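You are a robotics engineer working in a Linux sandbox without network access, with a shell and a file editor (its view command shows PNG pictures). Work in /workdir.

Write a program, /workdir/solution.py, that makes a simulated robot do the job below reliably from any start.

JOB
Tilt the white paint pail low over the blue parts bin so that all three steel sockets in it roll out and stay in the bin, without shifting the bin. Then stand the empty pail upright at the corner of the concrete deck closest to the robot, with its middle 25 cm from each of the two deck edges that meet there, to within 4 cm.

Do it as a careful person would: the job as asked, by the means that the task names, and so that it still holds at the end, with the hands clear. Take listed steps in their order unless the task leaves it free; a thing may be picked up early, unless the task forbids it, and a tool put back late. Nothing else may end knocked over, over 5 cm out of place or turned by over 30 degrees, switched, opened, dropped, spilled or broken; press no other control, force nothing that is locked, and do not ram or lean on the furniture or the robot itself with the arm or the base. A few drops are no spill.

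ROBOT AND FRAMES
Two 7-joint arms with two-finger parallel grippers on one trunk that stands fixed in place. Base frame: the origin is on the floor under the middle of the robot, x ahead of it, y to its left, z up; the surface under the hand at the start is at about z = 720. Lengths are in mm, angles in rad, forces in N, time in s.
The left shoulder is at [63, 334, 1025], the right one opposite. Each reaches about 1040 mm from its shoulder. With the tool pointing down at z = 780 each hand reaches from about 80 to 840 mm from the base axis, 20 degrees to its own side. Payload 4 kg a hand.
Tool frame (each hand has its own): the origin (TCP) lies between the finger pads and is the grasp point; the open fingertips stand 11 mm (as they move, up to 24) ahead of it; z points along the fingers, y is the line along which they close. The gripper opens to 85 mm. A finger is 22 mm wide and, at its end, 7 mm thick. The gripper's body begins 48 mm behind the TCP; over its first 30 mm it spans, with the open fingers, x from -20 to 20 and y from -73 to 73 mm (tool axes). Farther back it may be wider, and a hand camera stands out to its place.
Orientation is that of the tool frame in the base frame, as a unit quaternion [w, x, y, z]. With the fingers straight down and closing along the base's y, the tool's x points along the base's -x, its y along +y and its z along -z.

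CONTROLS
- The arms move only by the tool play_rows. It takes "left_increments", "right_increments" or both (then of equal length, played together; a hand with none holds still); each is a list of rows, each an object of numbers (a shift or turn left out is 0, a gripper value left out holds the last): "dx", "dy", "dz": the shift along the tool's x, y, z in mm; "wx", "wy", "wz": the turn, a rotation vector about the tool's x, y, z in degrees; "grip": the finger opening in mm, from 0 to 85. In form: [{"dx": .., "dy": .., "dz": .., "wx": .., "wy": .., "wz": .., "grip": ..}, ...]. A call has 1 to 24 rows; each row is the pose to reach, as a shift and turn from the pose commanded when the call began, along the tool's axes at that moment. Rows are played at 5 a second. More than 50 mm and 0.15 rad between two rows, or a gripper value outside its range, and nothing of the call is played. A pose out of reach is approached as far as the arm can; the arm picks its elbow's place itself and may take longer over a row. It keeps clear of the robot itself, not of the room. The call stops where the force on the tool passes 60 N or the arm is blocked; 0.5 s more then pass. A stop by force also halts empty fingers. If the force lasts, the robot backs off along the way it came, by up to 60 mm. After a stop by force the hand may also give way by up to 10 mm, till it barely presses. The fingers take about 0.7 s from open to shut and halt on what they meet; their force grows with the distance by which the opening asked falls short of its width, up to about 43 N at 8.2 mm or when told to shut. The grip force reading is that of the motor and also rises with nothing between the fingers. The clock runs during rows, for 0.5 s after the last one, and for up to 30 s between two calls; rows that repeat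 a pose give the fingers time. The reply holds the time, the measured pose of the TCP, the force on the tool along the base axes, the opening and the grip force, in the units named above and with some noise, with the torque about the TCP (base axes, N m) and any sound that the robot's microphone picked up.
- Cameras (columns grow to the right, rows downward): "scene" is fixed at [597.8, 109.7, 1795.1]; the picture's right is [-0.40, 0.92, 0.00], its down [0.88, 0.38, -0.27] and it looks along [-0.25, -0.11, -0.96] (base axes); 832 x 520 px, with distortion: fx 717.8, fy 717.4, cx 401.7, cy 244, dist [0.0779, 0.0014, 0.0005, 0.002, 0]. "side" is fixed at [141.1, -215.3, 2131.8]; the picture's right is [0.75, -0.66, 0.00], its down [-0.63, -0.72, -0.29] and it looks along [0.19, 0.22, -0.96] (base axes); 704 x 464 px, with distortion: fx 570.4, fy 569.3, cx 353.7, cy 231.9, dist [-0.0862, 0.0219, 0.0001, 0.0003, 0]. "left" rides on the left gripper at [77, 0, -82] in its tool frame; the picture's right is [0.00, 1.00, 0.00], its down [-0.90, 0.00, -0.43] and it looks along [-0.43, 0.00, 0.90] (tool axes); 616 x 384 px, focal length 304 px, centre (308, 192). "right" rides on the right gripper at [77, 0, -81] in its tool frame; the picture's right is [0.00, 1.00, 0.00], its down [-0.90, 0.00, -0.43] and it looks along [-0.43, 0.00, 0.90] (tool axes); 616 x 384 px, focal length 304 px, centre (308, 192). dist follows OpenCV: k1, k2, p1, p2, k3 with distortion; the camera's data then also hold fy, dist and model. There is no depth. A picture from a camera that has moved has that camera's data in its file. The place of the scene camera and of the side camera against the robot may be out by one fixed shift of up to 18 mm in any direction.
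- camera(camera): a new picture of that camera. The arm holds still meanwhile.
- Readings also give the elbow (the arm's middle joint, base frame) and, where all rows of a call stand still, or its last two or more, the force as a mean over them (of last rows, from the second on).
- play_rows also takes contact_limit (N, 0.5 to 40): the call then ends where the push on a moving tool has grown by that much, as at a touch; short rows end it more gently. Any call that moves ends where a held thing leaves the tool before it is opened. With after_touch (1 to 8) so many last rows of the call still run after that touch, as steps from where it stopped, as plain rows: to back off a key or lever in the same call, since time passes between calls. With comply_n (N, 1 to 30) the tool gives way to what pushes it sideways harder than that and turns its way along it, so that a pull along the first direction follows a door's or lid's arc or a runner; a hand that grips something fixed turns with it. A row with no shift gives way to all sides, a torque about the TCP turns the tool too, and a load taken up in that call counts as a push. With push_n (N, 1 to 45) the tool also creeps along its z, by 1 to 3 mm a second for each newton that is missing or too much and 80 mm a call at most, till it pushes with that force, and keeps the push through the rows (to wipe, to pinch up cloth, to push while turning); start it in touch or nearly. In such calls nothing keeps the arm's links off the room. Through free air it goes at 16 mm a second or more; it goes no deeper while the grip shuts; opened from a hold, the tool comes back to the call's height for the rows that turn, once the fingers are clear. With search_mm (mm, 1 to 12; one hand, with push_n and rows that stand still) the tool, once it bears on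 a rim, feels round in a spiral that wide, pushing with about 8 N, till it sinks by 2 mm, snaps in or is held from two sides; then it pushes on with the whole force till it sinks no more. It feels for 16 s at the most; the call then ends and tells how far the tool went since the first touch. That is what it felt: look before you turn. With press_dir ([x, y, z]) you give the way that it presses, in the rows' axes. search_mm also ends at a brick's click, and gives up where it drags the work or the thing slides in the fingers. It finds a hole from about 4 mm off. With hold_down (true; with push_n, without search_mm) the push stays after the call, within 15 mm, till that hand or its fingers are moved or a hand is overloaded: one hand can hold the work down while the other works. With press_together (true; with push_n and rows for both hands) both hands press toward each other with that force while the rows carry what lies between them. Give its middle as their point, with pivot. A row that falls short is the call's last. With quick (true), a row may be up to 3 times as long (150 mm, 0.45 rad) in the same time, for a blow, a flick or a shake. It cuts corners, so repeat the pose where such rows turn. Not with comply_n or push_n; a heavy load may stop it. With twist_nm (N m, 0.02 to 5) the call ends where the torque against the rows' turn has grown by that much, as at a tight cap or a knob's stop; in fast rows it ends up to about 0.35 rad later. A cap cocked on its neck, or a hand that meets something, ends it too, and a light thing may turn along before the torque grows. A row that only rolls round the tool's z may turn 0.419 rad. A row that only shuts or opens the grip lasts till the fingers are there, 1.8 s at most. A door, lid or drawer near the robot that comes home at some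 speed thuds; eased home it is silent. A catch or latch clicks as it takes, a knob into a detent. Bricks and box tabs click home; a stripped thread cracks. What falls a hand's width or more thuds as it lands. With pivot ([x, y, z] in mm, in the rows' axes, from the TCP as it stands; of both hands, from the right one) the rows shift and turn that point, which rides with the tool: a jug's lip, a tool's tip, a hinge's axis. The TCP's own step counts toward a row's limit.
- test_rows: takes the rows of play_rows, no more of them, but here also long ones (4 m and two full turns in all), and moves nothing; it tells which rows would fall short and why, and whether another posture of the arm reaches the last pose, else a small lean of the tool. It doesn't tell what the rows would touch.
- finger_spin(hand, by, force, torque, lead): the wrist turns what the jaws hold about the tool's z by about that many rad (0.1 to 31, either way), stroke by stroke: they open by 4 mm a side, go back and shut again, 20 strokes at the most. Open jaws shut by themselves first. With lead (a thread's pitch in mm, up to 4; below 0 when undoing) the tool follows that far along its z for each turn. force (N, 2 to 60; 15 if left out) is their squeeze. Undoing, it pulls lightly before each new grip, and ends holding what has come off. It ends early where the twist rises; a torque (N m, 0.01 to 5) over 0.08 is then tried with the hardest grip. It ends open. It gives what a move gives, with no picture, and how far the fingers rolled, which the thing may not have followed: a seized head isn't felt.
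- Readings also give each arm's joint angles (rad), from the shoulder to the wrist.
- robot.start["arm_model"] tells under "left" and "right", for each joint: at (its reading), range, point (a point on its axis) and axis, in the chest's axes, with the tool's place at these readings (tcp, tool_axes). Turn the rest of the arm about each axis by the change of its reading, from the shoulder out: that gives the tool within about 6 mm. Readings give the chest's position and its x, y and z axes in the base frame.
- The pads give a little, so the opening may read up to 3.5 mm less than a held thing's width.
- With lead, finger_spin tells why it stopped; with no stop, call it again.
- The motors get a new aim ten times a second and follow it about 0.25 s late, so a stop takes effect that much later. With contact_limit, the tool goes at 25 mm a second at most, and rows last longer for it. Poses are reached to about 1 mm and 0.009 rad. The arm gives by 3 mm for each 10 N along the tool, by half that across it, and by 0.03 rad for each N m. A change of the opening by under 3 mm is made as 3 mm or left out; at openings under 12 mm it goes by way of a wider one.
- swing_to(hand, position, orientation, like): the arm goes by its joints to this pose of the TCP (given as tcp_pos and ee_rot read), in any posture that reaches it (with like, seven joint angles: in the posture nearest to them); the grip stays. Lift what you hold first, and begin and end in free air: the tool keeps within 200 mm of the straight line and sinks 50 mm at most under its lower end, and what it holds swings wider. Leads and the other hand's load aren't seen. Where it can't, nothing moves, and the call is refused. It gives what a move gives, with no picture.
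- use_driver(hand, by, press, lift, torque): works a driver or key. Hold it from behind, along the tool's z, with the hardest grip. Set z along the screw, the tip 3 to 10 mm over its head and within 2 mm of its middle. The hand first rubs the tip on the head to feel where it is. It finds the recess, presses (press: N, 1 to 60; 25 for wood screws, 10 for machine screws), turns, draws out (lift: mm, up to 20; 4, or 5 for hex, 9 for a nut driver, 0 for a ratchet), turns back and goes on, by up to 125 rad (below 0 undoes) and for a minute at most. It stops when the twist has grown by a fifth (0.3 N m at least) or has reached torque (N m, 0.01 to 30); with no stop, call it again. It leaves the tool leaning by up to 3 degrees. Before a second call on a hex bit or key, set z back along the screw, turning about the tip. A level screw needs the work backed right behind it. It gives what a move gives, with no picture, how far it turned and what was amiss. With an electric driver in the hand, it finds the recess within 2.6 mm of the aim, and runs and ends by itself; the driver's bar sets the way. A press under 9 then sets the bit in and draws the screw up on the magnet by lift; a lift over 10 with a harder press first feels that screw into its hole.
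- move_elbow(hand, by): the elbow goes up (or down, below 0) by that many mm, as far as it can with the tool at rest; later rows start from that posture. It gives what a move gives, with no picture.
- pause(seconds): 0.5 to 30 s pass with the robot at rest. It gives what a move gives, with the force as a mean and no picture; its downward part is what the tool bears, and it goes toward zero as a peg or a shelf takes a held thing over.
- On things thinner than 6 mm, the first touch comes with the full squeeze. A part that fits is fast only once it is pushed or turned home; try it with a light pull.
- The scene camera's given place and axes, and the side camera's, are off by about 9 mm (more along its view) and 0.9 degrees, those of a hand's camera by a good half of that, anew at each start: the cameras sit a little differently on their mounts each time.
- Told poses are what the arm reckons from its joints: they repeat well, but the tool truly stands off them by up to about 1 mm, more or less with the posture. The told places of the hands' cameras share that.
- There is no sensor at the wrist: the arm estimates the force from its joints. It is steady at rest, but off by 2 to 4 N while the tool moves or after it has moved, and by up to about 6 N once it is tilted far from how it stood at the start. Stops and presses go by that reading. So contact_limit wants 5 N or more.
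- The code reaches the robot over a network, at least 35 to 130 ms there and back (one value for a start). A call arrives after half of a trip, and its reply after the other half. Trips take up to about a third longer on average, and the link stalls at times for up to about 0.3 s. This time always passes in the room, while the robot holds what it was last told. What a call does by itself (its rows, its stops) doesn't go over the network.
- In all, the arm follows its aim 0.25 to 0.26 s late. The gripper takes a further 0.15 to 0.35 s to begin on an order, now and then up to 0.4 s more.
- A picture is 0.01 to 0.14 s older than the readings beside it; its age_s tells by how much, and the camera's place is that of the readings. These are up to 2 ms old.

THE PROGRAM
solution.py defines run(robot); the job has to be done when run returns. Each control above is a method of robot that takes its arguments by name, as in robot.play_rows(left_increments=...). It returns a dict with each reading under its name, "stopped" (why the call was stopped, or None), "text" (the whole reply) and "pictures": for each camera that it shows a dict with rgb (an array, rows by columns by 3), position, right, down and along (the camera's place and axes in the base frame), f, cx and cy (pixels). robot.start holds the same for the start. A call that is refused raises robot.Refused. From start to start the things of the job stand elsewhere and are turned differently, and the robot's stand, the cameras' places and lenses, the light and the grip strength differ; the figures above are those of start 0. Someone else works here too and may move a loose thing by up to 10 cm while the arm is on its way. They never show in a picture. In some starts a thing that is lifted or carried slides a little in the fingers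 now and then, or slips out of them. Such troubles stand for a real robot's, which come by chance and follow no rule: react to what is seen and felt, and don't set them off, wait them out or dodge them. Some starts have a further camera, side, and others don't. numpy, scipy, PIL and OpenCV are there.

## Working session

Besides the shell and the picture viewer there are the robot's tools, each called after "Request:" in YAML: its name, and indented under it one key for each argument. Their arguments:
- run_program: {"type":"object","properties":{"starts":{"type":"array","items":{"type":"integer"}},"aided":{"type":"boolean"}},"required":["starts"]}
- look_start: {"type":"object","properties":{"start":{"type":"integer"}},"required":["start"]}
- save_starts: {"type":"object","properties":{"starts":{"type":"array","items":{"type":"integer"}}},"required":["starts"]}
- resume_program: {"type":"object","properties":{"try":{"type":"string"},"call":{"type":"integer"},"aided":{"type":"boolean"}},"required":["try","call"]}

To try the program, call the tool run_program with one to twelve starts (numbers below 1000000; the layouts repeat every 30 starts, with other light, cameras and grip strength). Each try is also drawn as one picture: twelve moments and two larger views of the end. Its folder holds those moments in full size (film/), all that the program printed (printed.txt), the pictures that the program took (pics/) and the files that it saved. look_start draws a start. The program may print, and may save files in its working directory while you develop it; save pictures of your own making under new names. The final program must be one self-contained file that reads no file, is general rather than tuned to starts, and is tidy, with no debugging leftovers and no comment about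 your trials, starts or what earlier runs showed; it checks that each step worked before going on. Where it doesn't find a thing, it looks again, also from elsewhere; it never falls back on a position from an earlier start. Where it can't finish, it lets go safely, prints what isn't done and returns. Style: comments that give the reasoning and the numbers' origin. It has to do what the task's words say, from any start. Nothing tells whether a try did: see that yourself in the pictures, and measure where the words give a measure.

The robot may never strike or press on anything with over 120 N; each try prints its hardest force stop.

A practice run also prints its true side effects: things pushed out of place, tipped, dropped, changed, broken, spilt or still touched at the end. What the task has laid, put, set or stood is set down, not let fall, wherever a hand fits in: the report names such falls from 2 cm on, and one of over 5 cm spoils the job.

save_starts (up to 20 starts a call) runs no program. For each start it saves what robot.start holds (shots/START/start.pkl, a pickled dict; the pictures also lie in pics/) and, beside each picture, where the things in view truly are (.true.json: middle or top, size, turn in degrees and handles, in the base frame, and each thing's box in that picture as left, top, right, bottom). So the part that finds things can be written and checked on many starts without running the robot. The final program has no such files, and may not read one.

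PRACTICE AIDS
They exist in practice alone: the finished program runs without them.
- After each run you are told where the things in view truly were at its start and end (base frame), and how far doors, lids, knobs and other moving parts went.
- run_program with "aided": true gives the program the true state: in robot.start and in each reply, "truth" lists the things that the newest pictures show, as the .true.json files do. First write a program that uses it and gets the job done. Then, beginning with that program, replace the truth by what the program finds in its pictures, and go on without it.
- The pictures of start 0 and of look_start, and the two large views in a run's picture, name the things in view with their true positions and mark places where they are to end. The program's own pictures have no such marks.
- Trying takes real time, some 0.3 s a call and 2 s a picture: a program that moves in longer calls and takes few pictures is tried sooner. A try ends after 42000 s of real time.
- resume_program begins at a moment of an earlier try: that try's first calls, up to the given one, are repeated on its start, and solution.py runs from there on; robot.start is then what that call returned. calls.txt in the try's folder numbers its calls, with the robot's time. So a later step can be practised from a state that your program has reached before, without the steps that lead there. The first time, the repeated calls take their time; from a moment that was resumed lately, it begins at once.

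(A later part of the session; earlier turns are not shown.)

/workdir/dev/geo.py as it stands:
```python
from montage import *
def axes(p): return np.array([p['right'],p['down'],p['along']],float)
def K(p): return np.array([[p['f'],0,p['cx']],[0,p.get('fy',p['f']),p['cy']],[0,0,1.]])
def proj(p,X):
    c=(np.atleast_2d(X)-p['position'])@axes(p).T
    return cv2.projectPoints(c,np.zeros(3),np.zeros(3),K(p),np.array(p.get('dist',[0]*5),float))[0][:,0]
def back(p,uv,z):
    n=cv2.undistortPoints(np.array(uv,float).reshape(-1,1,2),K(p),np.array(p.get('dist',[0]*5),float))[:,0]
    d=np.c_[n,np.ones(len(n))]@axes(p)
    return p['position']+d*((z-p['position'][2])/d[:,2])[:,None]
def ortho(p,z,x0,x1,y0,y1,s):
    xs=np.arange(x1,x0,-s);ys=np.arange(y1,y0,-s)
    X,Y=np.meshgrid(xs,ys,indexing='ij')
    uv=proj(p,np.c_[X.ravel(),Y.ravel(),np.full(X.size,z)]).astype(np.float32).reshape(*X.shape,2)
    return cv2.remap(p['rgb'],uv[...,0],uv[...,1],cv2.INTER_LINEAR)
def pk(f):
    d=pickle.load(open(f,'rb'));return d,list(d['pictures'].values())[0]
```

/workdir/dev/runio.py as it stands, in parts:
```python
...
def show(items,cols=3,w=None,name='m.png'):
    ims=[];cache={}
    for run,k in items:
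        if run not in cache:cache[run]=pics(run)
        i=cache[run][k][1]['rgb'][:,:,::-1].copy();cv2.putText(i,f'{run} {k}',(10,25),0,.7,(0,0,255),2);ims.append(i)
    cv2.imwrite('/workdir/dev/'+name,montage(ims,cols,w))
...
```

```bash
cd /workdir; cat src/2_see.py
```

```text
# ------------------------------------------------------------------------------------------ seeing

class View:
    """One picture with its camera. Colours are compared as ratios, since the exposure varies."""

    def __init__(self, picture):
        self.eye = np.array(picture["position"], float)
        self.axes = np.array([picture["right"], picture["down"], picture["along"]], float)
        self.focal = np.array([picture["f"], picture.get("fy", picture["f"])])
        self.centre = np.array([picture["cx"], picture["cy"]])
        self.dist = np.array(picture.get("dist", np.zeros(5)), float)
        self.rgb = cv2.GaussianBlur(np.asarray(picture["rgb"], np.float32), (0, 0), 0.8)
        red, green, blue = np.moveaxis(np.log(self.rgb + 8), -1, 0)    # 8: the grain in the dark
        self.light = np.log(self.rgb.mean(-1) + 8)
        self.warmth = red - blue
        # The bin has far more blue than red, and unlike the pail's teal label also than green.
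        self.blue = (blue - red > 0.3) & (blue - green > 0.2)
        self.clipped = np.mean(self.rgb.max(-1) > 250)
        if self.clipped > 0.5:      # so overexposed that the concrete is white and the bin pale
            self.blue |= (self.rgb[..., 2] > 248) & (self.rgb[..., 0] < 225)

    def project(self, points):
        """Pixels of the points; NaN behind the camera."""
        local = (points - self.eye) @ self.axes.T
        depth = np.where(local[..., 2] > 1, local[..., 2], np.nan)
        x, y = local[..., 0] / depth, local[..., 1] / depth
        k1, k2, p1, p2, k3 = self.dist
        r2 = x * x + y * y
        gain = 1 + r2 * (k1 + r2 * (k2 + r2 * k3))
        return self.centre + self.focal * np.stack(
            [x * gain + 2 * p1 * x * y + p2 * (r2 + 2 * x * x),
             y * gain + 2 * p2 * x * y + p1 * (r2 + 2 * y * y)], -1)

    def on_level(self, pixels, z):
        """Where the pixels' rays meet the level z."""
        flat = ((np.reshape(pixels, (-1, 1, 2)) - self.centre) / self.focal).astype(float)
        flat = cv2.undistortPoints(flat, np.eye(3), self.dist)[:, 0]
        rays = np.c_[flat, np.ones(len(flat))] @ self.axes
        return self.eye + rays * ((z - self.eye[2]) / rays[:, 2:])

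    def sample(self, image, points):
        """The image's values at the points; NaN out of the picture."""
        return values_at(image, self.project(points))

    def covered(self, bodies):
        """Mask of the pixels that these convex bodies cover, each given by its corners."""
        mask = np.zeros(self.light.shape, np.uint8)
        for corners in np.nan_to_num(self.project(np.asarray(bodies))).clip(-9999, 9999):
            cv2.fillConvexPoly(mask, cv2.convexHull(np.round(corners * 16).astype(np.int32)), 1, shift=4)
        return mask

    def pixel_size(self, point):
        return float((point - self.eye) @ self.axes[2] / self.focal[0])


def values_at(image, pixels):
    rows = np.nan_to_num(pixels, nan=-9).clip(-9, 9999).astype(np.float32).reshape(-1, pixels.shape[-2], 2)
    values = cv2.remap(image.astype(np.float32), rows, None, cv2.INTER_LINEAR, borderValue=np.nan)
    return values.reshape(pixels.shape[:-1])


def disc(radius):
    return cv2.getStructuringElement(cv2.MORPH_ELLIPSE, (2 * int(round(radius)) + 1,) * 2)


def blobs(mask):
    """The pixels (column, row) of each connected patch, largest first."""
    count, labels = cv2.connectedComponents(mask.astype(np.uint8))
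    return sorted((np.argwhere(labels == k)[:, ::-1] for k in range(1, count)), key=len, reverse=True)


def pail_match(view, poses, blur=1.5, count=72):
    """How well the black inside of a pail in each pose fits the picture, from 0 to 1.

    A white pail shows poorly on concrete, but its black patch is plain in any light. The patch is
    bounded by the paint's upper edge where that is seen through the mouth, and elsewhere by the
    mouth's near edge. Brightness is compared blur pixels to both sides of this outline.
    """
    eye = carried(np.linalg.inv(poses), view.eye[None])
    edges = (DARK_R, -DARK_DEPTH), (PAIL_R, 0.0)
    total, weight = 0.0, 0.0
    for (radius, z), (other_radius, other_z) in (edges, edges[::-1]):
        points = ring(radius, z, count)
        crossing = eye + (points - eye) * (other_z - eye[..., 2:]) / (z - eye[..., 2:])
        bounds = (length(crossing[..., :2]) < other_radius) & (eye[..., 2] > 0)
        reach = length(points - eye)
        step = ring(1, 0, count) * (blur * reach / view.focal[0])[..., None]
        outer, inner = (view.sample(view.light, carried(poses, points + way * step)) for way in (1, -1))
        share = bounds / reach      # near parts of the outline are longer in the picture
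        total = total + (share * np.nan_to_num(np.tanh((outer - inner) / 0.6))).sum(-1)
        weight = weight + share.sum(-1)
    # A sliver of outline proves little, so count at least 60 % of a full circle.
    return total / np.maximum(weight, 0.6 * count / length(eye[..., 0, :] + DARK_DEPTH * Z))


def find_standing_pail(view, low, high):
    """(x, y) of the upright pail between these bounds, or None."""
    spots = grid(np.arange(low[0], high[0], 9), np.arange(low[1], high[1], 9))
    coarse = 7 / view.pixel_size(view.on_level(view.centre, DECK)[0])
    rough = pail_match(view, standing(*spots.T), coarse, 24)

    def fine(tries):
        # From close by, the camera's own offset of some mm in height spoils the fit, so a little is allowed.
        return pail_match(view, shift(tries[:, 2:] * Z) @ standing(*tries.T[:2]), 2.5) - (tries[:, 2] / 40) ** 2

    fits = [climb(fine, (*spots[k], 0), (3, 3, 3)) for k in np.argsort(-rough)[:8]]
    best, match = max(fits, key=lambda fit: fit[1])
    return best[:2] if match > 0.6 else None    # the pail gives about 0.9, other dark things under 0.5


def bail_match(view, spot, tries):
    """For each (direction, angle over level), the share of such a bail that shows as a thin bright line."""
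    shade = np.log(view.rgb[..., 2] + 8)    # on concrete, blue is the last colour to be overexposed
    best = np.zeros(len(tries))
    for x, y in spot + grid((-2, 2), (-2, 2)):
        # Near the lugs the wire merges with the bead, so its ends are left out.
        wire = view.project(carried(standing(x, y, tries[:, 0]), bail_points(tries[:, 1], 49)[:, 6:-6]))
        across = np.gradient(wire, axis=1)[..., ::-1] * (1, -1)
        across *= 6 / view.pixel_size(vec(x, y, DECK + PAIL_H)) / length(across)[..., None]     # the wire is 6 thick
        left, middle, right = (values_at(shade, wire + way * across) for way in (-1, 0, 1))
        ridge = np.nan_to_num(middle - np.maximum(left, right)).clip(0, 0.08) / 0.08
        radius = length(view.on_level(wire, DECK + PAIL_H)[:, :2] - spot).reshape(ridge.shape)
        best = np.maximum(best, (ridge * (np.abs(radius - PAIL_R) > 9)).mean(-1))
    return best


def find_bail(views, spot, expected):
    """Direction of the bail and its angle over level, from all the views in which the pail shows.

    One view is not enough, as the white wire can vanish against bright concrete. A bail at rest,
    and one that points as expected, are taken to be likelier.
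    """
    tries = grid(np.arange(0, 360, 4) * DEG, np.r_[BAIL_REST, np.arange(25, 91, 4) * DEG])
    spots = [find_standing_pail(view, spot - 45, spot + 45) for view in views]      # each camera is a bit off
    match = np.mean([bail_match(view, own, tries) for view, own in zip(views, spots) if own is not None], 0)
    match += 0.1 * (tries[:, 1] == BAIL_REST)
    if expected is not None:
        match += 0.1 * (np.abs(wrap(tries[:, 0] - expected)) < 20 * DEG)
    return tries[np.argmax(match)]


def steel_in_pail(view, spot):
    """Area of what is steel-grey and stands out sharply on the pail's dark brown floor."""
    cells = vec(*np.indices((141, 141)) - 70, 20 - PAIL_H)
    floor = length(cells[..., :2]) < 64
    warmth, light = (view.sample(image, carried(standing(*spot), cells)) for image in (view.warmth, view.light))
    light[~floor] = light[floor].max()
    # The floor's sheen is grey too, but broad and soft.
    steel = floor & (cv2.morphologyEx(light, cv2.MORPH_TOPHAT, disc(8)) > 0.35) & (warmth < np.median(warmth[floor]) - 0.1)
    return steel.sum()


def sockets_in_bin(view, bin_frame):
    """How many solid patches on the bin's floor are greyer than it and, unlike its sheen, full of edges."""
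    cells = vec(*np.indices((221, 137)) - np.array([110, 68])[:, None, None], 15)
    warmth, light = (np.nan_to_num(view.sample(image, carried(bin_frame, cells))) for image in (view.warmth, view.light))
    edges = cv2.morphologyEx(cv2.morphologyEx(light, cv2.MORPH_GRADIENT, disc(3)), cv2.MORPH_CLOSE, disc(5))
    steel = ((cv2.morphologyEx(warmth, cv2.MORPH_TOPHAT, disc(22)) > 0.22) & (edges > 0.3)).astype(np.uint8)
    depth = cv2.distanceTransform(np.pad(cv2.morphologyEx(steel, cv2.MORPH_CLOSE, disc(3)), 1), cv2.DIST_L2, 5)
    count = 0
    while depth.max() > 6.5:    # a socket is 22 to 30 thick and up to 35 long
        cv2.circle(depth, cv2.minMaxLoc(depth)[3], 22, 0, -1)
        count += 1
    return count


def find_corner(view):
    """A frame in a corner of the deck, x and y along its edges, from a hand over the deck; or None.

    The concrete is warmer and lighter than the floor and the robot. Its stains are the warmer the
    darker they are, so a mix of both is even all over it. On a map of that, the quarter plane that
    holds the most deck and the least else is sought for each direction of its edges; the one with
    the longest edges wins.
    """
    tone = view.warmth + view.light / 4
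    rows, columns = np.indices(tone.shape)
    down, aside = rows - view.centre[1], np.abs(columns - view.centre[0])
    fingers = (aside > 85) & (down > 25) & (down > aside - 150)
    tone[fingers | (cv2.dilate(view.blue.astype(np.uint8), disc(4)) > 0)] = np.nan     # these hide the deck
    is_deck = np.tanh((tone - np.nanpercentile(tone, 75) + 0.11) / 0.04)    # the floor is 0.2 under the deck
    cell = 4
    cells = vec(*(np.indices((300, 300)) - 150) * cell, 0)
    fits = []
    for yaw in np.arange(0, 360, 2) * DEG:
        frame = deck_pose(*view.eye[:2], yaw)
        chart = np.nan_to_num(view.sample(is_deck, carried(frame, cells)))
        held = chart[::-1, ::-1].cumsum(0).cumsum(1)[::-1, ::-1]
        tip = np.unravel_index(np.argmax(held), held.shape)
        fits.append((*place(frame @ shift(cells[tip]))[:2], yaw))

    def edge_lengths(tries, gap=5):
        """For each of the two edges, along how many mm the tone changes across it."""
        along = np.arange(0, 600, cell)
        frames = deck_pose(*np.transpose(tries))
        inner, outer = (view.sample(is_deck, carried(frames, np.r_[vec(along, side, 0), vec(side, along, 0)]))
                        for side in (gap, -gap))
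        return np.nan_to_num(inner - outer).reshape(len(tries), 2, -1).sum(-1) * cell / 2

    first = fits[np.argmax(edge_lengths(fits, 12).clip(0).prod(-1))]
    best, _ = climb(lambda tries: edge_lengths(tries).sum(-1), first, (4, 4, DEG))
    return deck_pose(*best) if edge_lengths([best], 8).min() > 120 else None


def bare_deck(view, spot):
    """Mask of what has the concrete's colour, but for the pail at this spot."""
    pail = view.covered(carried(standing(*spot), np.r_[ring(140, 0, 16), ring(110, -PAIL_H, 16)])[None])
    bare = (view.warmth > np.percentile(view.warmth, 75) - 0.15) & (pail == 0)
    return cv2.erode(bare.astype(np.uint8), disc(2))


def bin_blocks(pose):
    """The corners of the bin's side walls, its back, its low front and its floor."""
    x, y = BIN_HALF
    blocks = [((-x, x), (-y, BIN_WALL - y), BIN_H), ((-x, x), (y - BIN_WALL, y), BIN_H),
              ((x - BIN_WALL, x), (-y, y), BIN_H), ((-x, BIN_WALL - x), (-y, y), BIN_FRONT_H), ((-x, x), (-y, y), 0)]
    return carried(pose, np.array([grid(xs, ys, (0, top)) for xs, ys, top in blocks]))


def find_bin(view):
    """The pose in which the bin's outline best covers a blue patch, or None."""
    fits = []
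    for pixels in blobs(cv2.morphologyEx(view.blue.astype(np.uint8), cv2.MORPH_OPEN, disc(1)))[:3]:
        middle = view.on_level(pixels.mean(0), DECK + BIN_H / 2)[0]
        if len(pixels) * view.pixel_size(middle) ** 2 < BIN_HALF.prod():    # a quarter of its foot
            continue
        patch = np.zeros(view.light.shape, np.float32)
        patch[pixels[:, 1], pixels[:, 0]] = 1
        patch = cv2.GaussianBlur(patch, (0, 0), 1.5)

        def overlap(rows):
            masks = (view.covered(bin_blocks(deck_pose(*row))) for row in rows)
            sums = np.array([(cv2.mean(patch, mask)[0], cv2.countNonZero(mask)) for mask in masks])
            both = sums.prod(-1)
            return both / (sums[:, 1] + len(pixels) - both)

        yaws = grid(middle[:1], middle[1:2], np.arange(0, 180, 15) * DEG)
        first = yaws[np.argmax(overlap(yaws))]
        # Only the notch over the low front tells the two ends apart, so both are tried.
        fits += [climb(overlap, first + (0, 0, flip), (8, 8, 4 * DEG)) for flip in (0, np.pi)]
    best, match = max(fits, key=lambda fit: fit[1], default=(None, 0))
    return deck_pose(*best) if match > 0.6 else None
```

```bash
cd /workdir; cat src/4_plan.py; cat dev/spy.py; cat dev/runio.py
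```

```text
# ---------------------------------------------------------------------------------------- planning

GRIP_DEPTH = 34.0       # of the TCP under the mouth; any deeper, and the rim hides the inside from the camera
CARRY = 26.0            # of the pail's foot over the deck: if it slides, it lands before it leaves the pads
BERTH = PAIL_OUT + 22   # from the pail's middle to the bin or a deck edge
LIP_HEIGHT = 150.0      # over the deck while pouring, 25 over the bin's walls
START_OF_POUR = 96 * DEG    # steel starts to slide on the tapered wall from 100 degrees on ...
FULL_TILT = 120 * DEG       # ... and is out by 110

# Balls (x, y, z, radius) that cover the fingers, the hand up to the wrist and the camera.
HAND = np.array([[0, -28, 0, 13], [0, 28, 0, 13], [0, -32, -30, 16], [0, 32, -30, 16], [0, -38, -62, 24],
                 [0, 38, -62, 24], [0, 0, -120, 45], [0, 0, -180, 48], [0, 0, -240, 48], [0, 0, -WRIST, 55],
                 [77, 0, -95, 35], [55, 0, -175, 48]], float)
# The wall narrows by 8 toward the foot.
PAIL = np.concatenate([ring(PAIL_OUT - 8 * down, -PAIL_H * down, 20) for down in np.linspace(0, 1, 7)])


def from_bin(bin_frame, points):
    """Distance of the points from the bin's outline on the deck (below 0 inside), and height over its walls."""
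    local = carried(np.linalg.inv(bin_frame), points)
    beyond = np.abs(local[..., :2]) - BIN_HALF
    return length(beyond.clip(0)) + beyond.max(-1).clip(None, 0), local[..., 2] - BIN_H


def from_bin_walls(bin_frame, points):
    aside, over = from_bin(bin_frame, points)
    return np.hypot(aside, over.clip(0))


def from_stand(points):
    """Distance from the deck and from the robot's stand: its plate, pole and the arms' feet."""
    x, y, z = np.moveaxis(points, -1, 0)
    return np.minimum.reduce([z - np.where(x < 190, DECK + 20, DECK), np.hypot(x + 60, y) - 30,
                              np.hypot(x - 60, np.abs(y) - 330) - 60 + (z - 1090).clip(0)])


def grasp(azimuth, side):
    """The tool in the pail's frame: along its axis and astride its wall, the camera to either side."""
    return turn(Z, azimuth) @ shift([PAIL_R, 0, -GRIP_DEPTH]) @ turn(Z, side * np.pi / 2) @ DOWN


def free_grasps(scene):
    """(azimuth, side) of the grasps that keep clear of the bail and its lugs."""
    choices = grid(np.pi + np.arange(-54, 55, 18) * DEG, (-1, 1))
    balls = carried(grasp(*choices.T), HAND[:, :3])
    gaps = length(balls[:, :, None] - bail_points(scene.bail_raised, 41)).min(-1) - HAND[:, 3]
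    return choices[gaps.min(-1) > min(10, gaps.min(-1).max() - 3)]


def route(scene, end):
    """Spots on the least bowed way over the deck from the pail to the end, clear of the bin; or None."""
    share = np.linspace(0, 1, 41)[:, None]
    start, way = scene.spot, end - scene.spot
    aside = heading(bearing(way) + np.pi / 2)[:2]
    for bow in sorted(range(-280, 281, 20), key=abs):
        spots = start + share * way + np.sin(share * np.pi) * bow * aside
        points = vec(*spots.T, DECK)
        room = np.minimum(from_bin(scene.bin, points)[0], carried(np.linalg.inv(scene.corner), points)[:, :2].min(-1))
        # A pail that stands too close may leave, but not come closer.
        if room[-1] >= BERTH and room.min() >= min(BERTH, room[0] - 1):
            return spots[::5]
    return None


def carry_poses(spots, yaw, swivel):
    """The lifted pail along the spots, turning evenly by swivel."""
    return shift(CARRY * Z) @ standing(*spots.T, yaw + np.linspace(0, swivel, len(spots)))


def pour_poses(pour, tilts):
    """The pail at these tilts, from upright over its stage to pouring into the bin.

    From a stage right behind the bin the lip moves in at once, while the body swings up and away;
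    it stays high till the body is over the wall. From any other the foot first rises over the walls.
    """
    begin, foot = (0, CARRY) if pour.direct else (55 * DEG, np.interp(tilts, (0, 55 * DEG), (CARRY, LIP_HEIGHT)))
    first = pour.stage + PAIL_R * heading(pour.direction)[:2]
    spots = first + np.interp(tilts, (begin, 86 * DEG), (0, 1))[:, None] * (pour.lip - first)
    heights = np.maximum(foot + PAIL_H * np.cos(tilts), LIP_HEIGHT + np.interp(tilts, (70 * DEG, START_OF_POUR), (38, 0)))
    return (shift(heights[:, None] * Z) @ deck_pose(*spots.T, pour.direction) @ turn(Y, tilts)
            @ shift(-PAIL_R * X) @ turn(Z, -pour.lip_azimuth))


def rate(arm, scene, paths, grasps):
    """How well the arm can take the pail along each path (-inf: not at all), and its first posture."""
    first = standing(*scene.spot, scene.yaw) @ grasps
    hover = first @ shift(-HOVER * Z)
    start, miss = arm.reach(arm.above(hover))
    tools = np.concatenate([hover[:, None], first[:, None], paths @ grasps[:, None]], 1)
    slack, room = arm.slack(start), np.full(len(paths), np.inf)
    alive = np.flatnonzero(miss < 3)
    postures = start[alive]
    for k in range(tools.shape[1]):
        if not len(alive):
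            break
        before, tool = postures, tools[alive, k]
        postures, miss = arm.follow(before, tool)
        slack[alive] = np.minimum(slack[alive], arm.slack(postures))
        balls, joints = carried(tool, HAND[:, :3]), arm.forward(postures)[1]
        links = (joints[:, [1, 3, 3]] + joints[:, [3, 3, 5]]) / 2   # upper arm, elbow and forearm, 50 thick
        pail_middle = carried(tool @ np.linalg.inv(grasps[alive]), -PAIL_H / 2 * Z[None])
        room[alive] = np.minimum.reduce([
            room[alive], (from_bin_walls(scene.bin, balls) - HAND[:, 3]).min(-1),
            (from_stand(balls) - HAND[:, 3]).min(-1) - 15, from_bin_walls(scene.bin, links).min(-1) - 80,
            length(links - pail_middle).min(-1) - 190])
        # Where the joints have to leap, the wrist is near straight and the way is unsure.
        keep = (miss < 3) & (slack[alive] > 0.08) & (room[alive] > 15) & (np.abs(postures - before).max(-1) < 0.9)
        alive, postures = alive[keep], postures[keep]
    ratings = np.full(len(paths), -np.inf)
    ratings[alive] = 2 * np.minimum(slack[alive], 0.4) + np.minimum(room[alive], 45) / 60
    return ratings, start


def best_plans(arms, scene, options, count=6):
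    """The best of the options (each with path, grasp and merit) for either hand, best first."""
    if not options:
        return []
    paths, grasps = np.array([option.path for option in options]), np.array([option.grasp for option in options])
    plans = []
    for hand, arm in arms.items():
        plans += [Record(**vars(option), hand=hand, posture=posture, rating=rating + option.merit)
                  for option, rating, posture in zip(options, *rate(arm, scene, paths, grasps)) if rating > -np.inf]
    return sorted(plans, key=lambda plan: -plan.rating)[:count]


def pour_options(scene, full_tilt, offsets):
    """Ways to carry the pail to a stage and pour from there; offsets lead round the bin from behind the lip."""
    tilts = np.r_[np.arange(12, 100, 12) * DEG, np.linspace(START_OF_POUR, full_tilt, 3)[1:]]
    body = np.r_[PAIL, bail_points(scene.bail_raised)]
    grips = free_grasps(scene)
    for across, offset in grid(np.arange(-180, 180, 15) * DEG, offsets):    # across 0: toward the back wall
        direction = bearing(scene.bin[:3, 0]) + across
        away = place(scene.bin) - np.arange(400)[:, None] * heading(direction + offset)
        stage = away[np.argmax(from_bin(scene.bin, away)[0] > BERTH + 1), :2]
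        # The sockets fly on by about 50, so the lip stays short of the middle, but well inside the walls.
        lip = place(scene.bin @ shift(-heading(across) * (65, 38, 0)))[:2]
        spots = route(scene, stage)
        if spots is None:
            continue
        for (azimuth, side), skew in itertools.product(grips[::1 if offset == 0 else 3], np.arange(-40, 41, 20) * DEG):
            # With the lip opposite the fingers, the hand is high over the bin, and the pail's weight
            # bears flat on the pads instead of twisting it between them.
            pour = Record(stage=stage, lip=lip, direction=direction, direct=offset == 0,
                          lip_azimuth=wrap(azimuth + np.pi + skew))
            tilting = pour_poses(pour, tilts)
            gap = from_bin_walls(scene.bin, carried(tilting, body)).min()
            short_way = wrap(direction - pour.lip_azimuth - scene.yaw)
            for swivel in (short_way, short_way - np.sign(short_way) * 2 * np.pi):
                if gap > 14 and abs(swivel) < 250 * DEG:
                    # Best toward the high back wall, with the bail out of the sockets' way, by a short way.
                    merit = (0.25 * np.cos(across) + 0.2 * min(abs(pour.lip_azimuth), 0.9) + min(gap, 24) / 40
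                             - 1.2 * abs(skew) - 0.06 * abs(swivel) - length(np.diff(spots, axis=0)).sum() / 2500
                             - (not pour.direct) * (0.3 + 0.1 * abs(offset)))
                    carry = carry_poses(spots, scene.yaw, swivel)
                    yield Record(carry=carry, path=np.r_[carry, tilting], grasp=grasp(azimuth, side), merit=merit, pour=pour)


def plan_pours(arms, scene, full_tilt):
    """Pours from right behind the bin keep the pail lowest; others are only weighed if those are awkward."""
    plans = []
    for offsets in ([0], np.array([-135, -90, -45, 45, 90, 135, 180]) * DEG):
        plans += best_plans(arms, scene, list(pour_options(scene, full_tilt, offsets)))
        if plans and plans[0].rating > 1.3:
            break
    return sorted(plans, key=lambda plan: -plan.rating)


def plan_moves(arms, scene, goal):
    """Ways to carry the pail to the goal, or else a part of the way, for the other hand to go on."""
    options = []
    for share in (1, 0.8, 0.6, 0.4, 0.2):
        for aside in (0, -150, 150) if share < 1 else (0,):
            way = goal - scene.spot
            end = scene.spot + share * way + aside * heading(bearing(way) + np.pi / 2)[:2]
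            spots = route(scene, end)
            if spots is None or length(goal - end) > 0.9 * length(way):
                continue
            for (azimuth, side), swivel in itertools.product(free_grasps(scene), np.arange(-90, 91, 45) * DEG):
                merit = 3 * (share == 1) - length(goal - end) / 300 - 0.2 * abs(swivel) - 0.1 * abs(azimuth - np.pi)
                carry = carry_poses(spots, scene.yaw, swivel)
                options.append(Record(carry=carry, path=carry, grasp=grasp(azimuth, side), merit=merit))
    return best_plans(arms, scene, options)


import pickle, traceback
_log = open('log.txt', 'w')
def log(*a): print(*a, file=_log, flush=True)
_run = run
def run(robot):
    import builtins
    pics = []
    class Spy:
        start = robot.start; Refused = robot.Refused; last = robot.start
        def __getattr__(s, n):
            def call(**k):
                try: r = getattr(robot, n)(**k)
                except robot.Refused as e:
                    log('REFUSED', n, e); raise
                if n == 'camera':
                    p = dict(r['pictures'][k['camera']]); p['rgb'] = cv2.imencode('.png', p['rgb'])[1]
                    pics.append((k['camera'], p, {a: b for a, b in s.last.items() if a not in ('pictures', 'arm_model', 'truth')}, r.get('truth')))
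                    t = {x['name']: x for x in r.get('truth') or []}
                    log(f' pic{len(pics)-1}', k['camera'], s.last['time'], *[f"{n[:7]} {t[n]['centre']} {t[n].get('tilt')}" for n in ('paint pail', 'parts bin') if n in t])
                elif n == 'test_rows':
                    if 'every row' not in r['text']: log('TEST', r['text'])
                else:
                    s.last = r
                    h = k.get('hand') or ('left' if 'left_increments' in k else 'right')
                    heard = [x for x in r['text'].split('\n') if 'heard' in x]
                    log(' ', n[:4], h[0], r['time'], np.round(r[h + '_tcp_pos']), 'w', r[h + '_gripper_width'], r[h + '_finger_force'], 'Fz', r[h + '_wrist_force'][2], *heard, ('STOP ' + r['stopped'][:110]) if r['stopped'] else '')
                return r
            return call
    def both(*a, **k):
        builtins.print(*a, **k)
        if 'file' not in k: log('>>', *a)
    globals()['print'] = both
    try: _run(Spy())
    finally: pickle.dump(pics, open('pics.pkl', 'wb'))
from geo import *
import glob,os
def pics(run):
    P=pickle.load(open(f'/workdir/runs/{run}/pics.pkl','rb'))
    return [(c,{**p,'rgb':cv2.imdecode(p['rgb'],1)},r,{x['name']:x for x in t or []}) for c,p,r,t in P]
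def show(items,cols=3,w=None,name='m.png'):
    ims=[];cache={}
    for run,k in items:
        if run not in cache:cache[run]=pics(run)
        i=cache[run][k][1]['rgb'][:,:,::-1].copy();cv2.putText(i,f'{run} {k}',(10,25),0,.7,(0,0,255),2);ims.append(i)
    cv2.imwrite('/workdir/dev/'+name,montage(ims,cols,w))
def src(*names):
    return ''.join(open(f).read() for f in sorted(glob.glob('/workdir/src/[1-9]_*.py')))
```

```bash
cd /workdir; head -c 7000 runs/018_start70/log.txt
```

```text
  swin l 10.2 [ 270.  680. 1179.] w 85.3 0.0 Fz 0.9 
  swin r 20.7 [ 270. -680. 1180.] w 85.3 0.1 Fz 0.7 
  swin l 24.3 [ 295.  330. 1187.] w 85.3 0.0 Fz 1.2 
 pic0 left 24.3
  swin l 29.5 [ 270.  680. 1180.] w 85.3 0.0 Fz 0.0 
  swin r 33.0 [ 295. -330. 1187.] w 85.3 0.0 Fz 0.6 
 pic1 right 33.0
  swin r 36.1 [ 293. -353. 1117.] w 85.3 0.1 Fz -0.4 
 pic2 right 36.1
  swin r 40.8 [ 270. -680. 1180.] w 85.3 0.0 Fz 2.1 
 pic3 scene 40.8
 pic4 side 40.8
 pic5 left 40.8
 pic6 right 40.8
  swin l 45.6 [ 610.  173. 1092.] w 85.3 0.0 Fz 0.1 
 pic7 left 45.6
  swin l 50.7 [ 270.  680. 1180.] w 85.3 0.1 Fz -0.7 
  swin r 55.5 [ 386. -128. 1092.] w 85.3 0.0 Fz 0.6 
 pic8 right 55.5
survey [432. -78.] [48. 10.] steel 1667 0 bin [662. 176.] -121 corner [ 205. -498.] -0.2
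  swin r 65.0 [ 270. -680. 1180.] w 85.3 0.2 Fz 1.6 
  play l 66.7 [ 270.  680. 1180.] w 50.5 0.0 Fz 0.5 
  swin l 72.6 [ 423. -122. 1085.] w 50.5 0.0 Fz 0.2 
  play l 73.9 [ 448. -153.  962.] w 50.5 0.1 Fz -0.2 
 pic9 left 73.9
hover left 1.58 [431.7 -76.4]
  play l 75.2 [ 447. -150.  940.] w 50.5 0.1 Fz 0.1 
  play l 78.2 [ 448. -151.  875.] w 50.5 0.1 Fz 0.6 
  play l 80.2 [ 448. -151.  876.] w 2.7 36.6 Fz 1.1 
 pic10 left 80.2
first [-3.8 -4.6  8.   0.  -0.1] 0.95
  play l 81.7 [ 448. -151.  902.] w 2.7 37.3 Fz -4.3 
 pic11 left 81.7
watch [ 0.   0.  -0.8  0.2 -0.9] 0.93
 pic12 scene 81.7
binwatch scene 0
 pic13 side 81.7
binwatch side 0
 pic14 right 81.7
binwatch right 0
  play l 84.4 [452.   5. 902.] w 2.7 37.0 Fz 1.1 
 pic15 left 84.4
watch [ 0.   0.  28.   0.  -0.1] 0.96
  play l 85.5 [450.   7. 916.] w 2.7 37.8 Fz -5.8 
 pic16 left 85.5
watch [ 0.   0.  27.5  0.  -0.8] 0.95
  play l 87.6 [451.   7. 905.] w 2.7 37.1 Fz -3.6 STOP stopped in row 6 (left hand): the force on the tool changed by as much as was asked; the commanded pose now li
  play l 89.7 [451.   8. 905.] w 49.7 0.0 Fz 0.1 
  play l 91.3 [450.   6. 991.] w 49.7 0.2 Fz 0.3 
  play l 93.0 [450.   6. 989.] w 85.3 0.1 Fz 0.4 
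>> Looking again: the pail slid in the fingers
  play l 94.2 [ 451.    7. 1086.] w 85.3 0.1 Fz -0.3 
  swin l 99.7 [ 270.  680. 1180.] w 85.3 0.0 Fz -0.1 
 pic17 scene 99.7
 pic18 side 99.7
 pic19 left 99.7
 pic20 right 99.7
  swin l 104.9 [ 607.  157. 1092.] w 85.3 0.0 Fz -1.1 
 pic21 left 104.9
  swin l 107.7 [ 356.   65. 1092.] w 85.3 0.0 Fz -0.1 
 pic22 left 107.7
survey [411.  71.] [68. 10.] steel 1659 0 bin [660. 178.] -122 corner [ 205. -498.] -0.2
  play l 114.2 [ 356.   64. 1092.] w 50.5 0.0 Fz 0.1 
  swin l 116.9 [ 451.    6. 1085.] w 50.5 0.0 Fz 0.3 
  play l 118.3 [451.   7. 961.] w 50.5 0.1 Fz 0.2 
 pic23 left 118.3
hover left 1.81 [407.2    70.175]
  play l 119.3 [447.   6. 940.] w 50.5 0.0 Fz 1.6 
  play l 122.4 [448.   6. 876.] w 50.5 0.1 Fz 1.4 
  play l 124.2 [448.   6. 875.] w 2.7 37.7 Fz 0.8 
 pic24 left 124.2
first [ 1.5 -2.4  3.   0.  -0.5] 0.94
  play l 125.9 [448.   6. 902.] w 2.7 37.3 Fz -4.5 
 pic25 left 125.9
watch [ 0.  -0.   4.2  0.2 -0.8] 0.94
 pic26 scene 125.9
binwatch scene 0
 pic27 side 125.9
binwatch side 0
 pic28 right 125.9
binwatch right 0
  play l 128.3 [480. 128. 906.] w 2.7 36.8 Fz -3.1 
 pic29 left 128.3
watch [ 0. -0.  5.  0. -1.] 0.94
 pic30 scene 128.3
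binwatch scene 0
 pic31 side 128.3
binwatch side 0
 pic32 right 128.3
binwatch right 0
  play l 130.6 [526. 240. 906.] w 2.7 37.1 Fz -3.7 
 pic33 left 130.6
watch [ 0.  -0.   7.2 -0.4 -1. ] 0.95
 pic34 scene 130.6
binwatch scene 0
 pic35 side 130.6
binwatch side 0
 pic36 right 130.6
binwatch right 0
  play l 132.9 [596. 339. 909.] w 2.7 37.1 Fz -4.1 
 pic37 left 132.9
watch [ 0.  -0.   8.   0.  -0.8] 0.95
 pic38 scene 132.9
binwatch scene 0
 pic39 side 132.9
binwatch side 0
 pic40 right 132.9
binwatch right 0
  play l 135.2 [679. 424. 910.] w 2.7 37.3 Fz -3.8 
 pic41 left 135.2
watch [ 0.  -0.   7.5  0.  -0.8] 0.94
 pic42 scene 135.2
binwatch scene 0
 pic43 side 135.2
binwatch side 0
 pic44 right 135.2
binwatch right 0
  play l 137.7 [ 670.  423. 1038.] w 2.7 37.2 Fz -4.8 
 pic45 left 137.7
watch [ 0.  -0.   7.   0.  -0.4] 0.95
  play l 140.3 [ 669.  356. 1078.] w 2.7 37.5 Fz -5.8 
 pic46 left 140.3
watch [0.  0.  9.  0.4 0.5] 0.93
  play l 143.7 [ 716.  204. 1024.] w 2.7 37.6 Fz -5.6 
 pic47 left 143.7
watch [ 0.  -0.  13.  -1.5  0.5] 0.92
 pic48 scene 143.7
binwatch scene 0
 pic49 side 143.7
binwatch side 0
 pic50 right 143.7
binwatch right 0
  play l 149.7 [ 722.  206. 1029.] w 2.7 37.4 Fz -5.2 heard: thud 
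 pic51 left 149.7
watch [ 0.  -0.  13.2  0.   0.1] 0.9
 pic52 scene 149.7
binwatch scene 0
 pic53 side 149.7
binwatch side 0
 pic54 right 149.7
binwatch right 0
  play l 155.8 [ 709.  204. 1024.] w 2.7 37.3 Fz -4.6 heard: thud, thud 
 pic55 left 155.8
watch [ 0.   0.  -0.5  0.2 -0.3] 0.96
 pic56 scene 155.8
binwatch scene 0
 pic57 side 155.8
binwatch side 0
 pic58 right 155.8
binwatch right 0
  play l 161.0 [ 712.  204. 1025.] w 2.7 37.4 Fz -3.9 
 pic59 left 161.0
watch [ 0.   0.  -7.   0.6  0.1] 0.85
 pic60 scene 161.0
binwatch scene 0
 pic61 side 161.0
binwatch side 0
 pic62 right 161.0
binwatch right 0
  play l 166.3 [ 705.  202. 1027.] w 2.7 37.1 Fz -4.9 
 pic63 left 166.3
watch [  0.   -0.  -11.8   0.9  -0.3] 0.56
  play l 169.6 [ 699.  337. 1065.] w 2.7 37.3 Fz -2.8 
 pic64 left 169.6
watch [  0.   -0.  -11.8   0.9  -0.6] 0.55
  play l 172.3 [ 678.  424. 1028.] w 0.0 24.7 Fz -0.9 heard: thud 
>> Looking again: the pail is not in the fingers
  play l 174.2 [ 678.  424. 1027.] w 49.7 0.1 Fz -1.2 
  play l 175.8 [ 632.  414. 1097.] w 49.7 0.1 Fz -0.1 
  play l 177.6 [ 632.  414. 1097.] w 85.3 0.1 Fz 0.1 
  swin l 181.7 [ 270.  680. 1180.] w 85.3 0.1 Fz 0.2 
 pic65 scene 181.7
 pic66 side 181.7
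 pic67 left 181.7
 pic68 right 181.7
  swin l 187.2 [ 610.  142. 1092.] w 85.3 0.0 Fz 1.4 
 pic69 left 187.2
  swin l 195.1 [ 408.   44. 1092.] w 85.3 0.0 Fz -0.5 
 pic70 left 195.1
  swin l 202.1 [ 270.  681. 1180.] w 85.3 0.1 Fz 0.8 
  swin r 208.4 [ 354.    0. 1092.] w 85.3 0.1 Fz 0.8 
 pic71 right 208.4
  swin r 214.9 [ 269. -680. 1180.] w 85.3 0.0 Fz 0.7 
  swin l 219.4 [ 377.  310. 1092.] w 85.3 0.1 Fz 0.4 
 pic72 left 219.4
  swin l 224.1 [ 270.  680. 1180.] w 85.3 0.2 Fz 0.1 
  swin r 227.4 [ 355. -349. 1092.] w 85.3 0.0 Fz 1.4 
 pic73 right 227.4
  swin r 230.9 [ 598.  -39. 1092.] w 85.3 0.0 Fz 1.8 
 pic74 right 230.9
  swin r 236.0 [ 270. -680. 1180.] w 85.3 0.1 Fz 2.0 
  swin l 240.1 [ 585.  320. 1092.] w 85.3 0.0 Fz -0.1 
 pic75 left 240.1
  swin l 244.5 [ 270.  680. 1180.] w 85.3 0.1 Fz -0.6 
  swin r 248.8 [ 598. -311. 1092.] w 85.3 0.0 Fz -0.7 
 pic76 right 248.8
  swin r 253.3 [ 270. -680. 1180.] w 85.3 0.1 Fz 1.8 
  swin l 260.0 [ 453. -144. 1092.] w 85.3 0.0 Fz 0.2 
 pic77 left 260.0
>> Looking again: the pail is not in sight
  swin l 267.0 [ 270.  680. 1180.] w 85.3 0.1 Fz -0.1 
 pic78 scene 267.0
 pic79 side 267.0
 pic80 left 267.0
 pic81 right 267.0
  swin l 274.3 [ 644.  200. 1092.] w 85.3 0.1 Fz -0.6 
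 pic82 left 274.3
  swin l 277.3 [ 422.   39. 1092.] w 85.3 0.0 Fz 1.2 
 pic83 left 277.3
  swin l 284.5 [ 358. 
```

View /workdir/runs/018_start70/film.png

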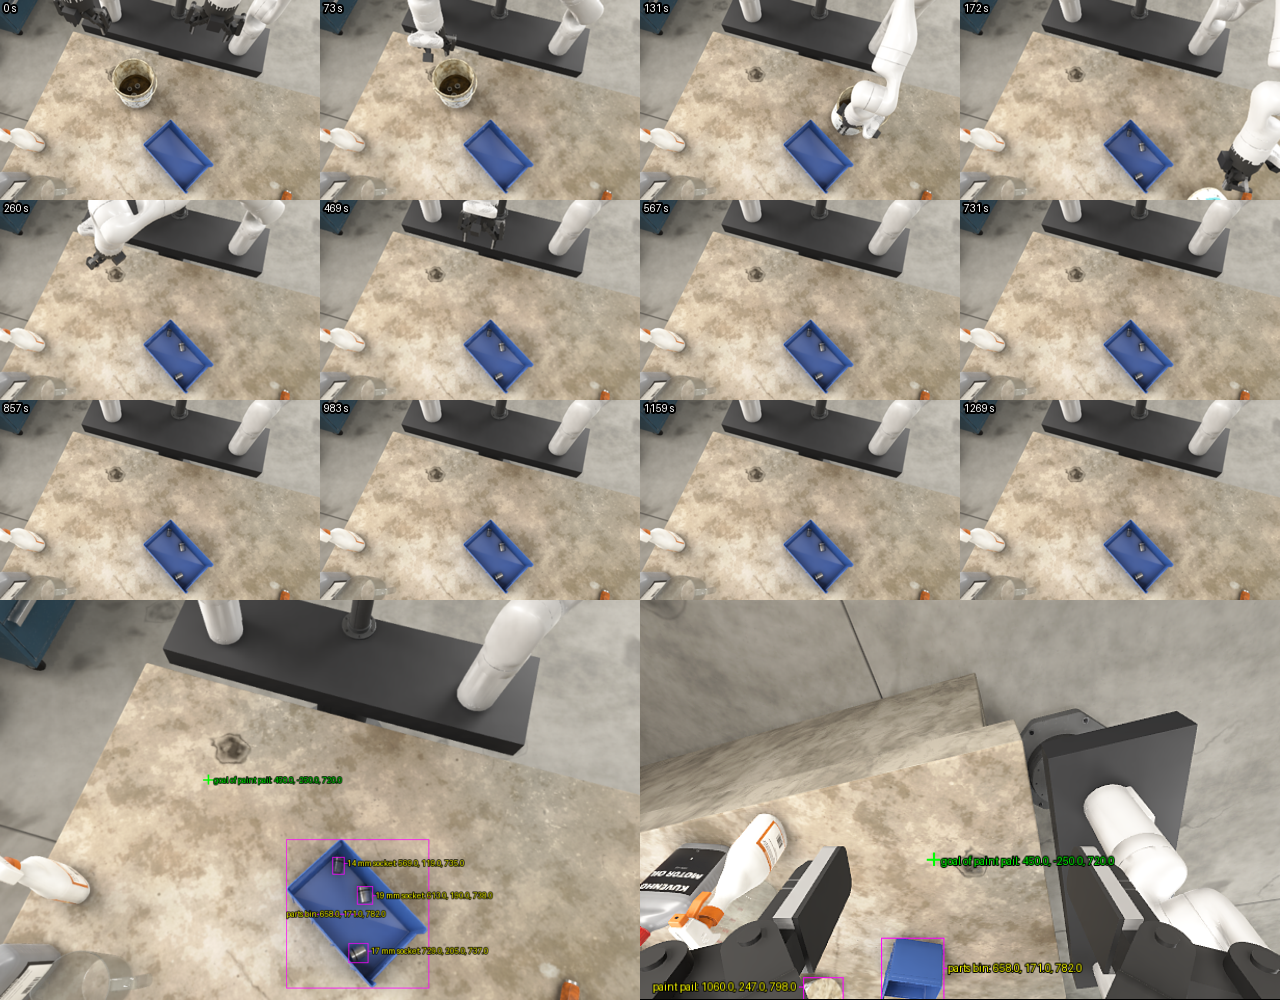

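```bash
cd /workdir; grep -E "^(watch|first|hover|survey|>>)" runs/018_start67/log.txt | awk '{ if ($1=="watch") {gsub(/[\[\]]/," "); printf "%s/%s(%s) ", $4,$5,$7} else print "\n" $0 }' | grep -v '^$' | cut -c1-420
```

```text
survey [427. -81.] [48. 10.] steel 1835 0 bin [339. 363.] -16 corner [ 198. -500.] -0.4
hover left 1.62 [429.425 -80.325]
first [ 2.   0.2 -1.1  0.  -0.8] 0.95
1./-0.6(0.93) 24.8/-0.8(0.95) 26.5/-1.3(0.95) 
>> Looking again: the pail slid in the fingers
survey [407.  43.] [52. 10.] steel 1681 0 bin [337. 359.] -16 corner [ 198. -500.] -0.4
hover left 1.69 [409.1   40.85]
first [-4.5 -4.   5.2  0.  -0.5] 0.89
24.5/-0.6(0.95) 23.2/-0.8(0.95) 
>> Looking again: the pail slid in the fingers
survey [402.  41.] [52. 10.] steel 1688 0 bin [337. 359.] -16 corner [ 198. -500.] -0.4
hover left 1.69 [405.125  39.275]
first [ 2.8 -0.1 -2.9  0.  -1.1] 0.94
5./-0.4(0.94) 10.8/-0.9(0.93) 11.5/-0.8(0.93) 16.8/-0.9(0.94) 16.5/-0.9(0.94) 19.8/-2.6(0.94) 14.2/-2.8(0.83) 3.2/-2.8(0.95) -2./-2.6(0.95) -1.2/-2.8(0.96) -2./-2.6(0.95) 3.5/-2.8(0.94) 4.8/-3.(0.93) 
survey [386. 159.] [44. 10.] steel 0 3 bin [338. 360.] -15 corner [ 198. -500.] -0.4
hover right 4.55 [392.85 156.5 ]
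first [ 8.  -2.4 -7.8  0.  -0.4] 0.89
22./-0.2(0.93) 22./0.8(0.55) 27./0.8(0.67) 25.5/1.1(0.67) 
>> Looking again: the pail slid in the fingers
survey [409. -41.] [36. 10.] steel 0 3 bin [338. 360.] -16 corner [ 198. -500.] -0.4
hover right 4.55 [348.075 -24.2  ]
>> Looking again: the pail has been moved
survey [342. -19.] [40. 10.] steel 0 3 bin [339. 365.] -16 corner [ 198. -500.] -0.4
hover right 4.52 [339.35 -22.4 ]
first [ -0.5  -5.6 -11.2   0.    0. ] 0.83
24.8/-0.4(0.95) 23.5/-0.2(0.95) 
>> Looking again: the pail slid in the fingers
survey [340. -24.] [32. 10.] steel 0 3 bin [338. 361.] -16 corner [ 198. -500.] -0.4
hover right 4.51 [336.775 -27.5  ]
first [ 7.4 -4.  -9.2  0.   0. ] 0.94
1.5/-0.4(0.93) 34.8/-0.2(0.94) 33.8/-0.2(0.94) 
>> Looking again: the pail slid in the fingers
survey [ 389. -132.] [48. 10.] steel 0 3 bin [340. 364.] -16 corner [ 198. -500.] -0.4
hover right 4.49 [ 394.8   -129.225]
first [-3.  -5.8 -2.9  0.  -0.1] 0.7
-9./-8.4(0.5) 0./-0.6(0.73) 
>> Looking again: the pail slid in the fingers
survey [ 391. -131.] [48. 10.] steel 0 3 bin [338. 362.] -15 corner [ 198. -500.] -0.4
hover right 4.49 [ 388.125 -131.35 ]
first [  5.   -5.6 -12.5   0.    0.5] 0.95
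0.8/0.4(0.89) 0./0.2(0.86) 0./0.4(0.88) -0.2/0.2(0.87) 
survey [ 450. -251.] [48. 10.] steel 0 4 bin [337. 362.] -16 corner [ 198. -500.] -0.4
>> Done.
```

```bash
cd /workdir/dev; python3 -c "
from runio import *
show([('018_start70',k) for k in (51,55,59,63,64,65)],3,480)"; ls ../runs/018_start70/film; cat sum.py
```

```text
00_0s.png
01_73s.png
02_131s.png
03_172s.png
04_260s.png
05_469s.png
06_567s.png
07_731s.png
08_857s.png
09_983s.png
10_1159s.png
11_1269s.png
import sys,glob,re,numpy as np
for f in sorted(glob.glob(f'/workdir/runs/{sys.argv[1]}_*/log.txt'),key=lambda f:int(re.findall(r'start(\d+)',f)[0])):
    L=open(f).read().split('\n');print('==',f.split('/')[-2])
    w=[(np.array(re.findall(r'-?\d+\.\d*',l.split(']')[0]),float),float(l.split(']')[1])) for l in L if l.startswith('watch')]
    bw=[int(l.split()[-1]) for l in L if l.startswith('binwatch')]
    if w:print('   watch z',min(x[0][2] for x in w),max(x[0][2] for x in w),'y',max(abs(x[0][3]) for x in w),'match',min(x[1] for x in w),'binwatch',sorted(bw)[-3:])
    for l in L:
        if l.startswith(('>>','REF','TEST')) and 'Done' not in l or 'STOP' in l and 'as was asked' not in l or len(sys.argv)>2 and l.startswith('survey'):print('  ',l[:170])
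```

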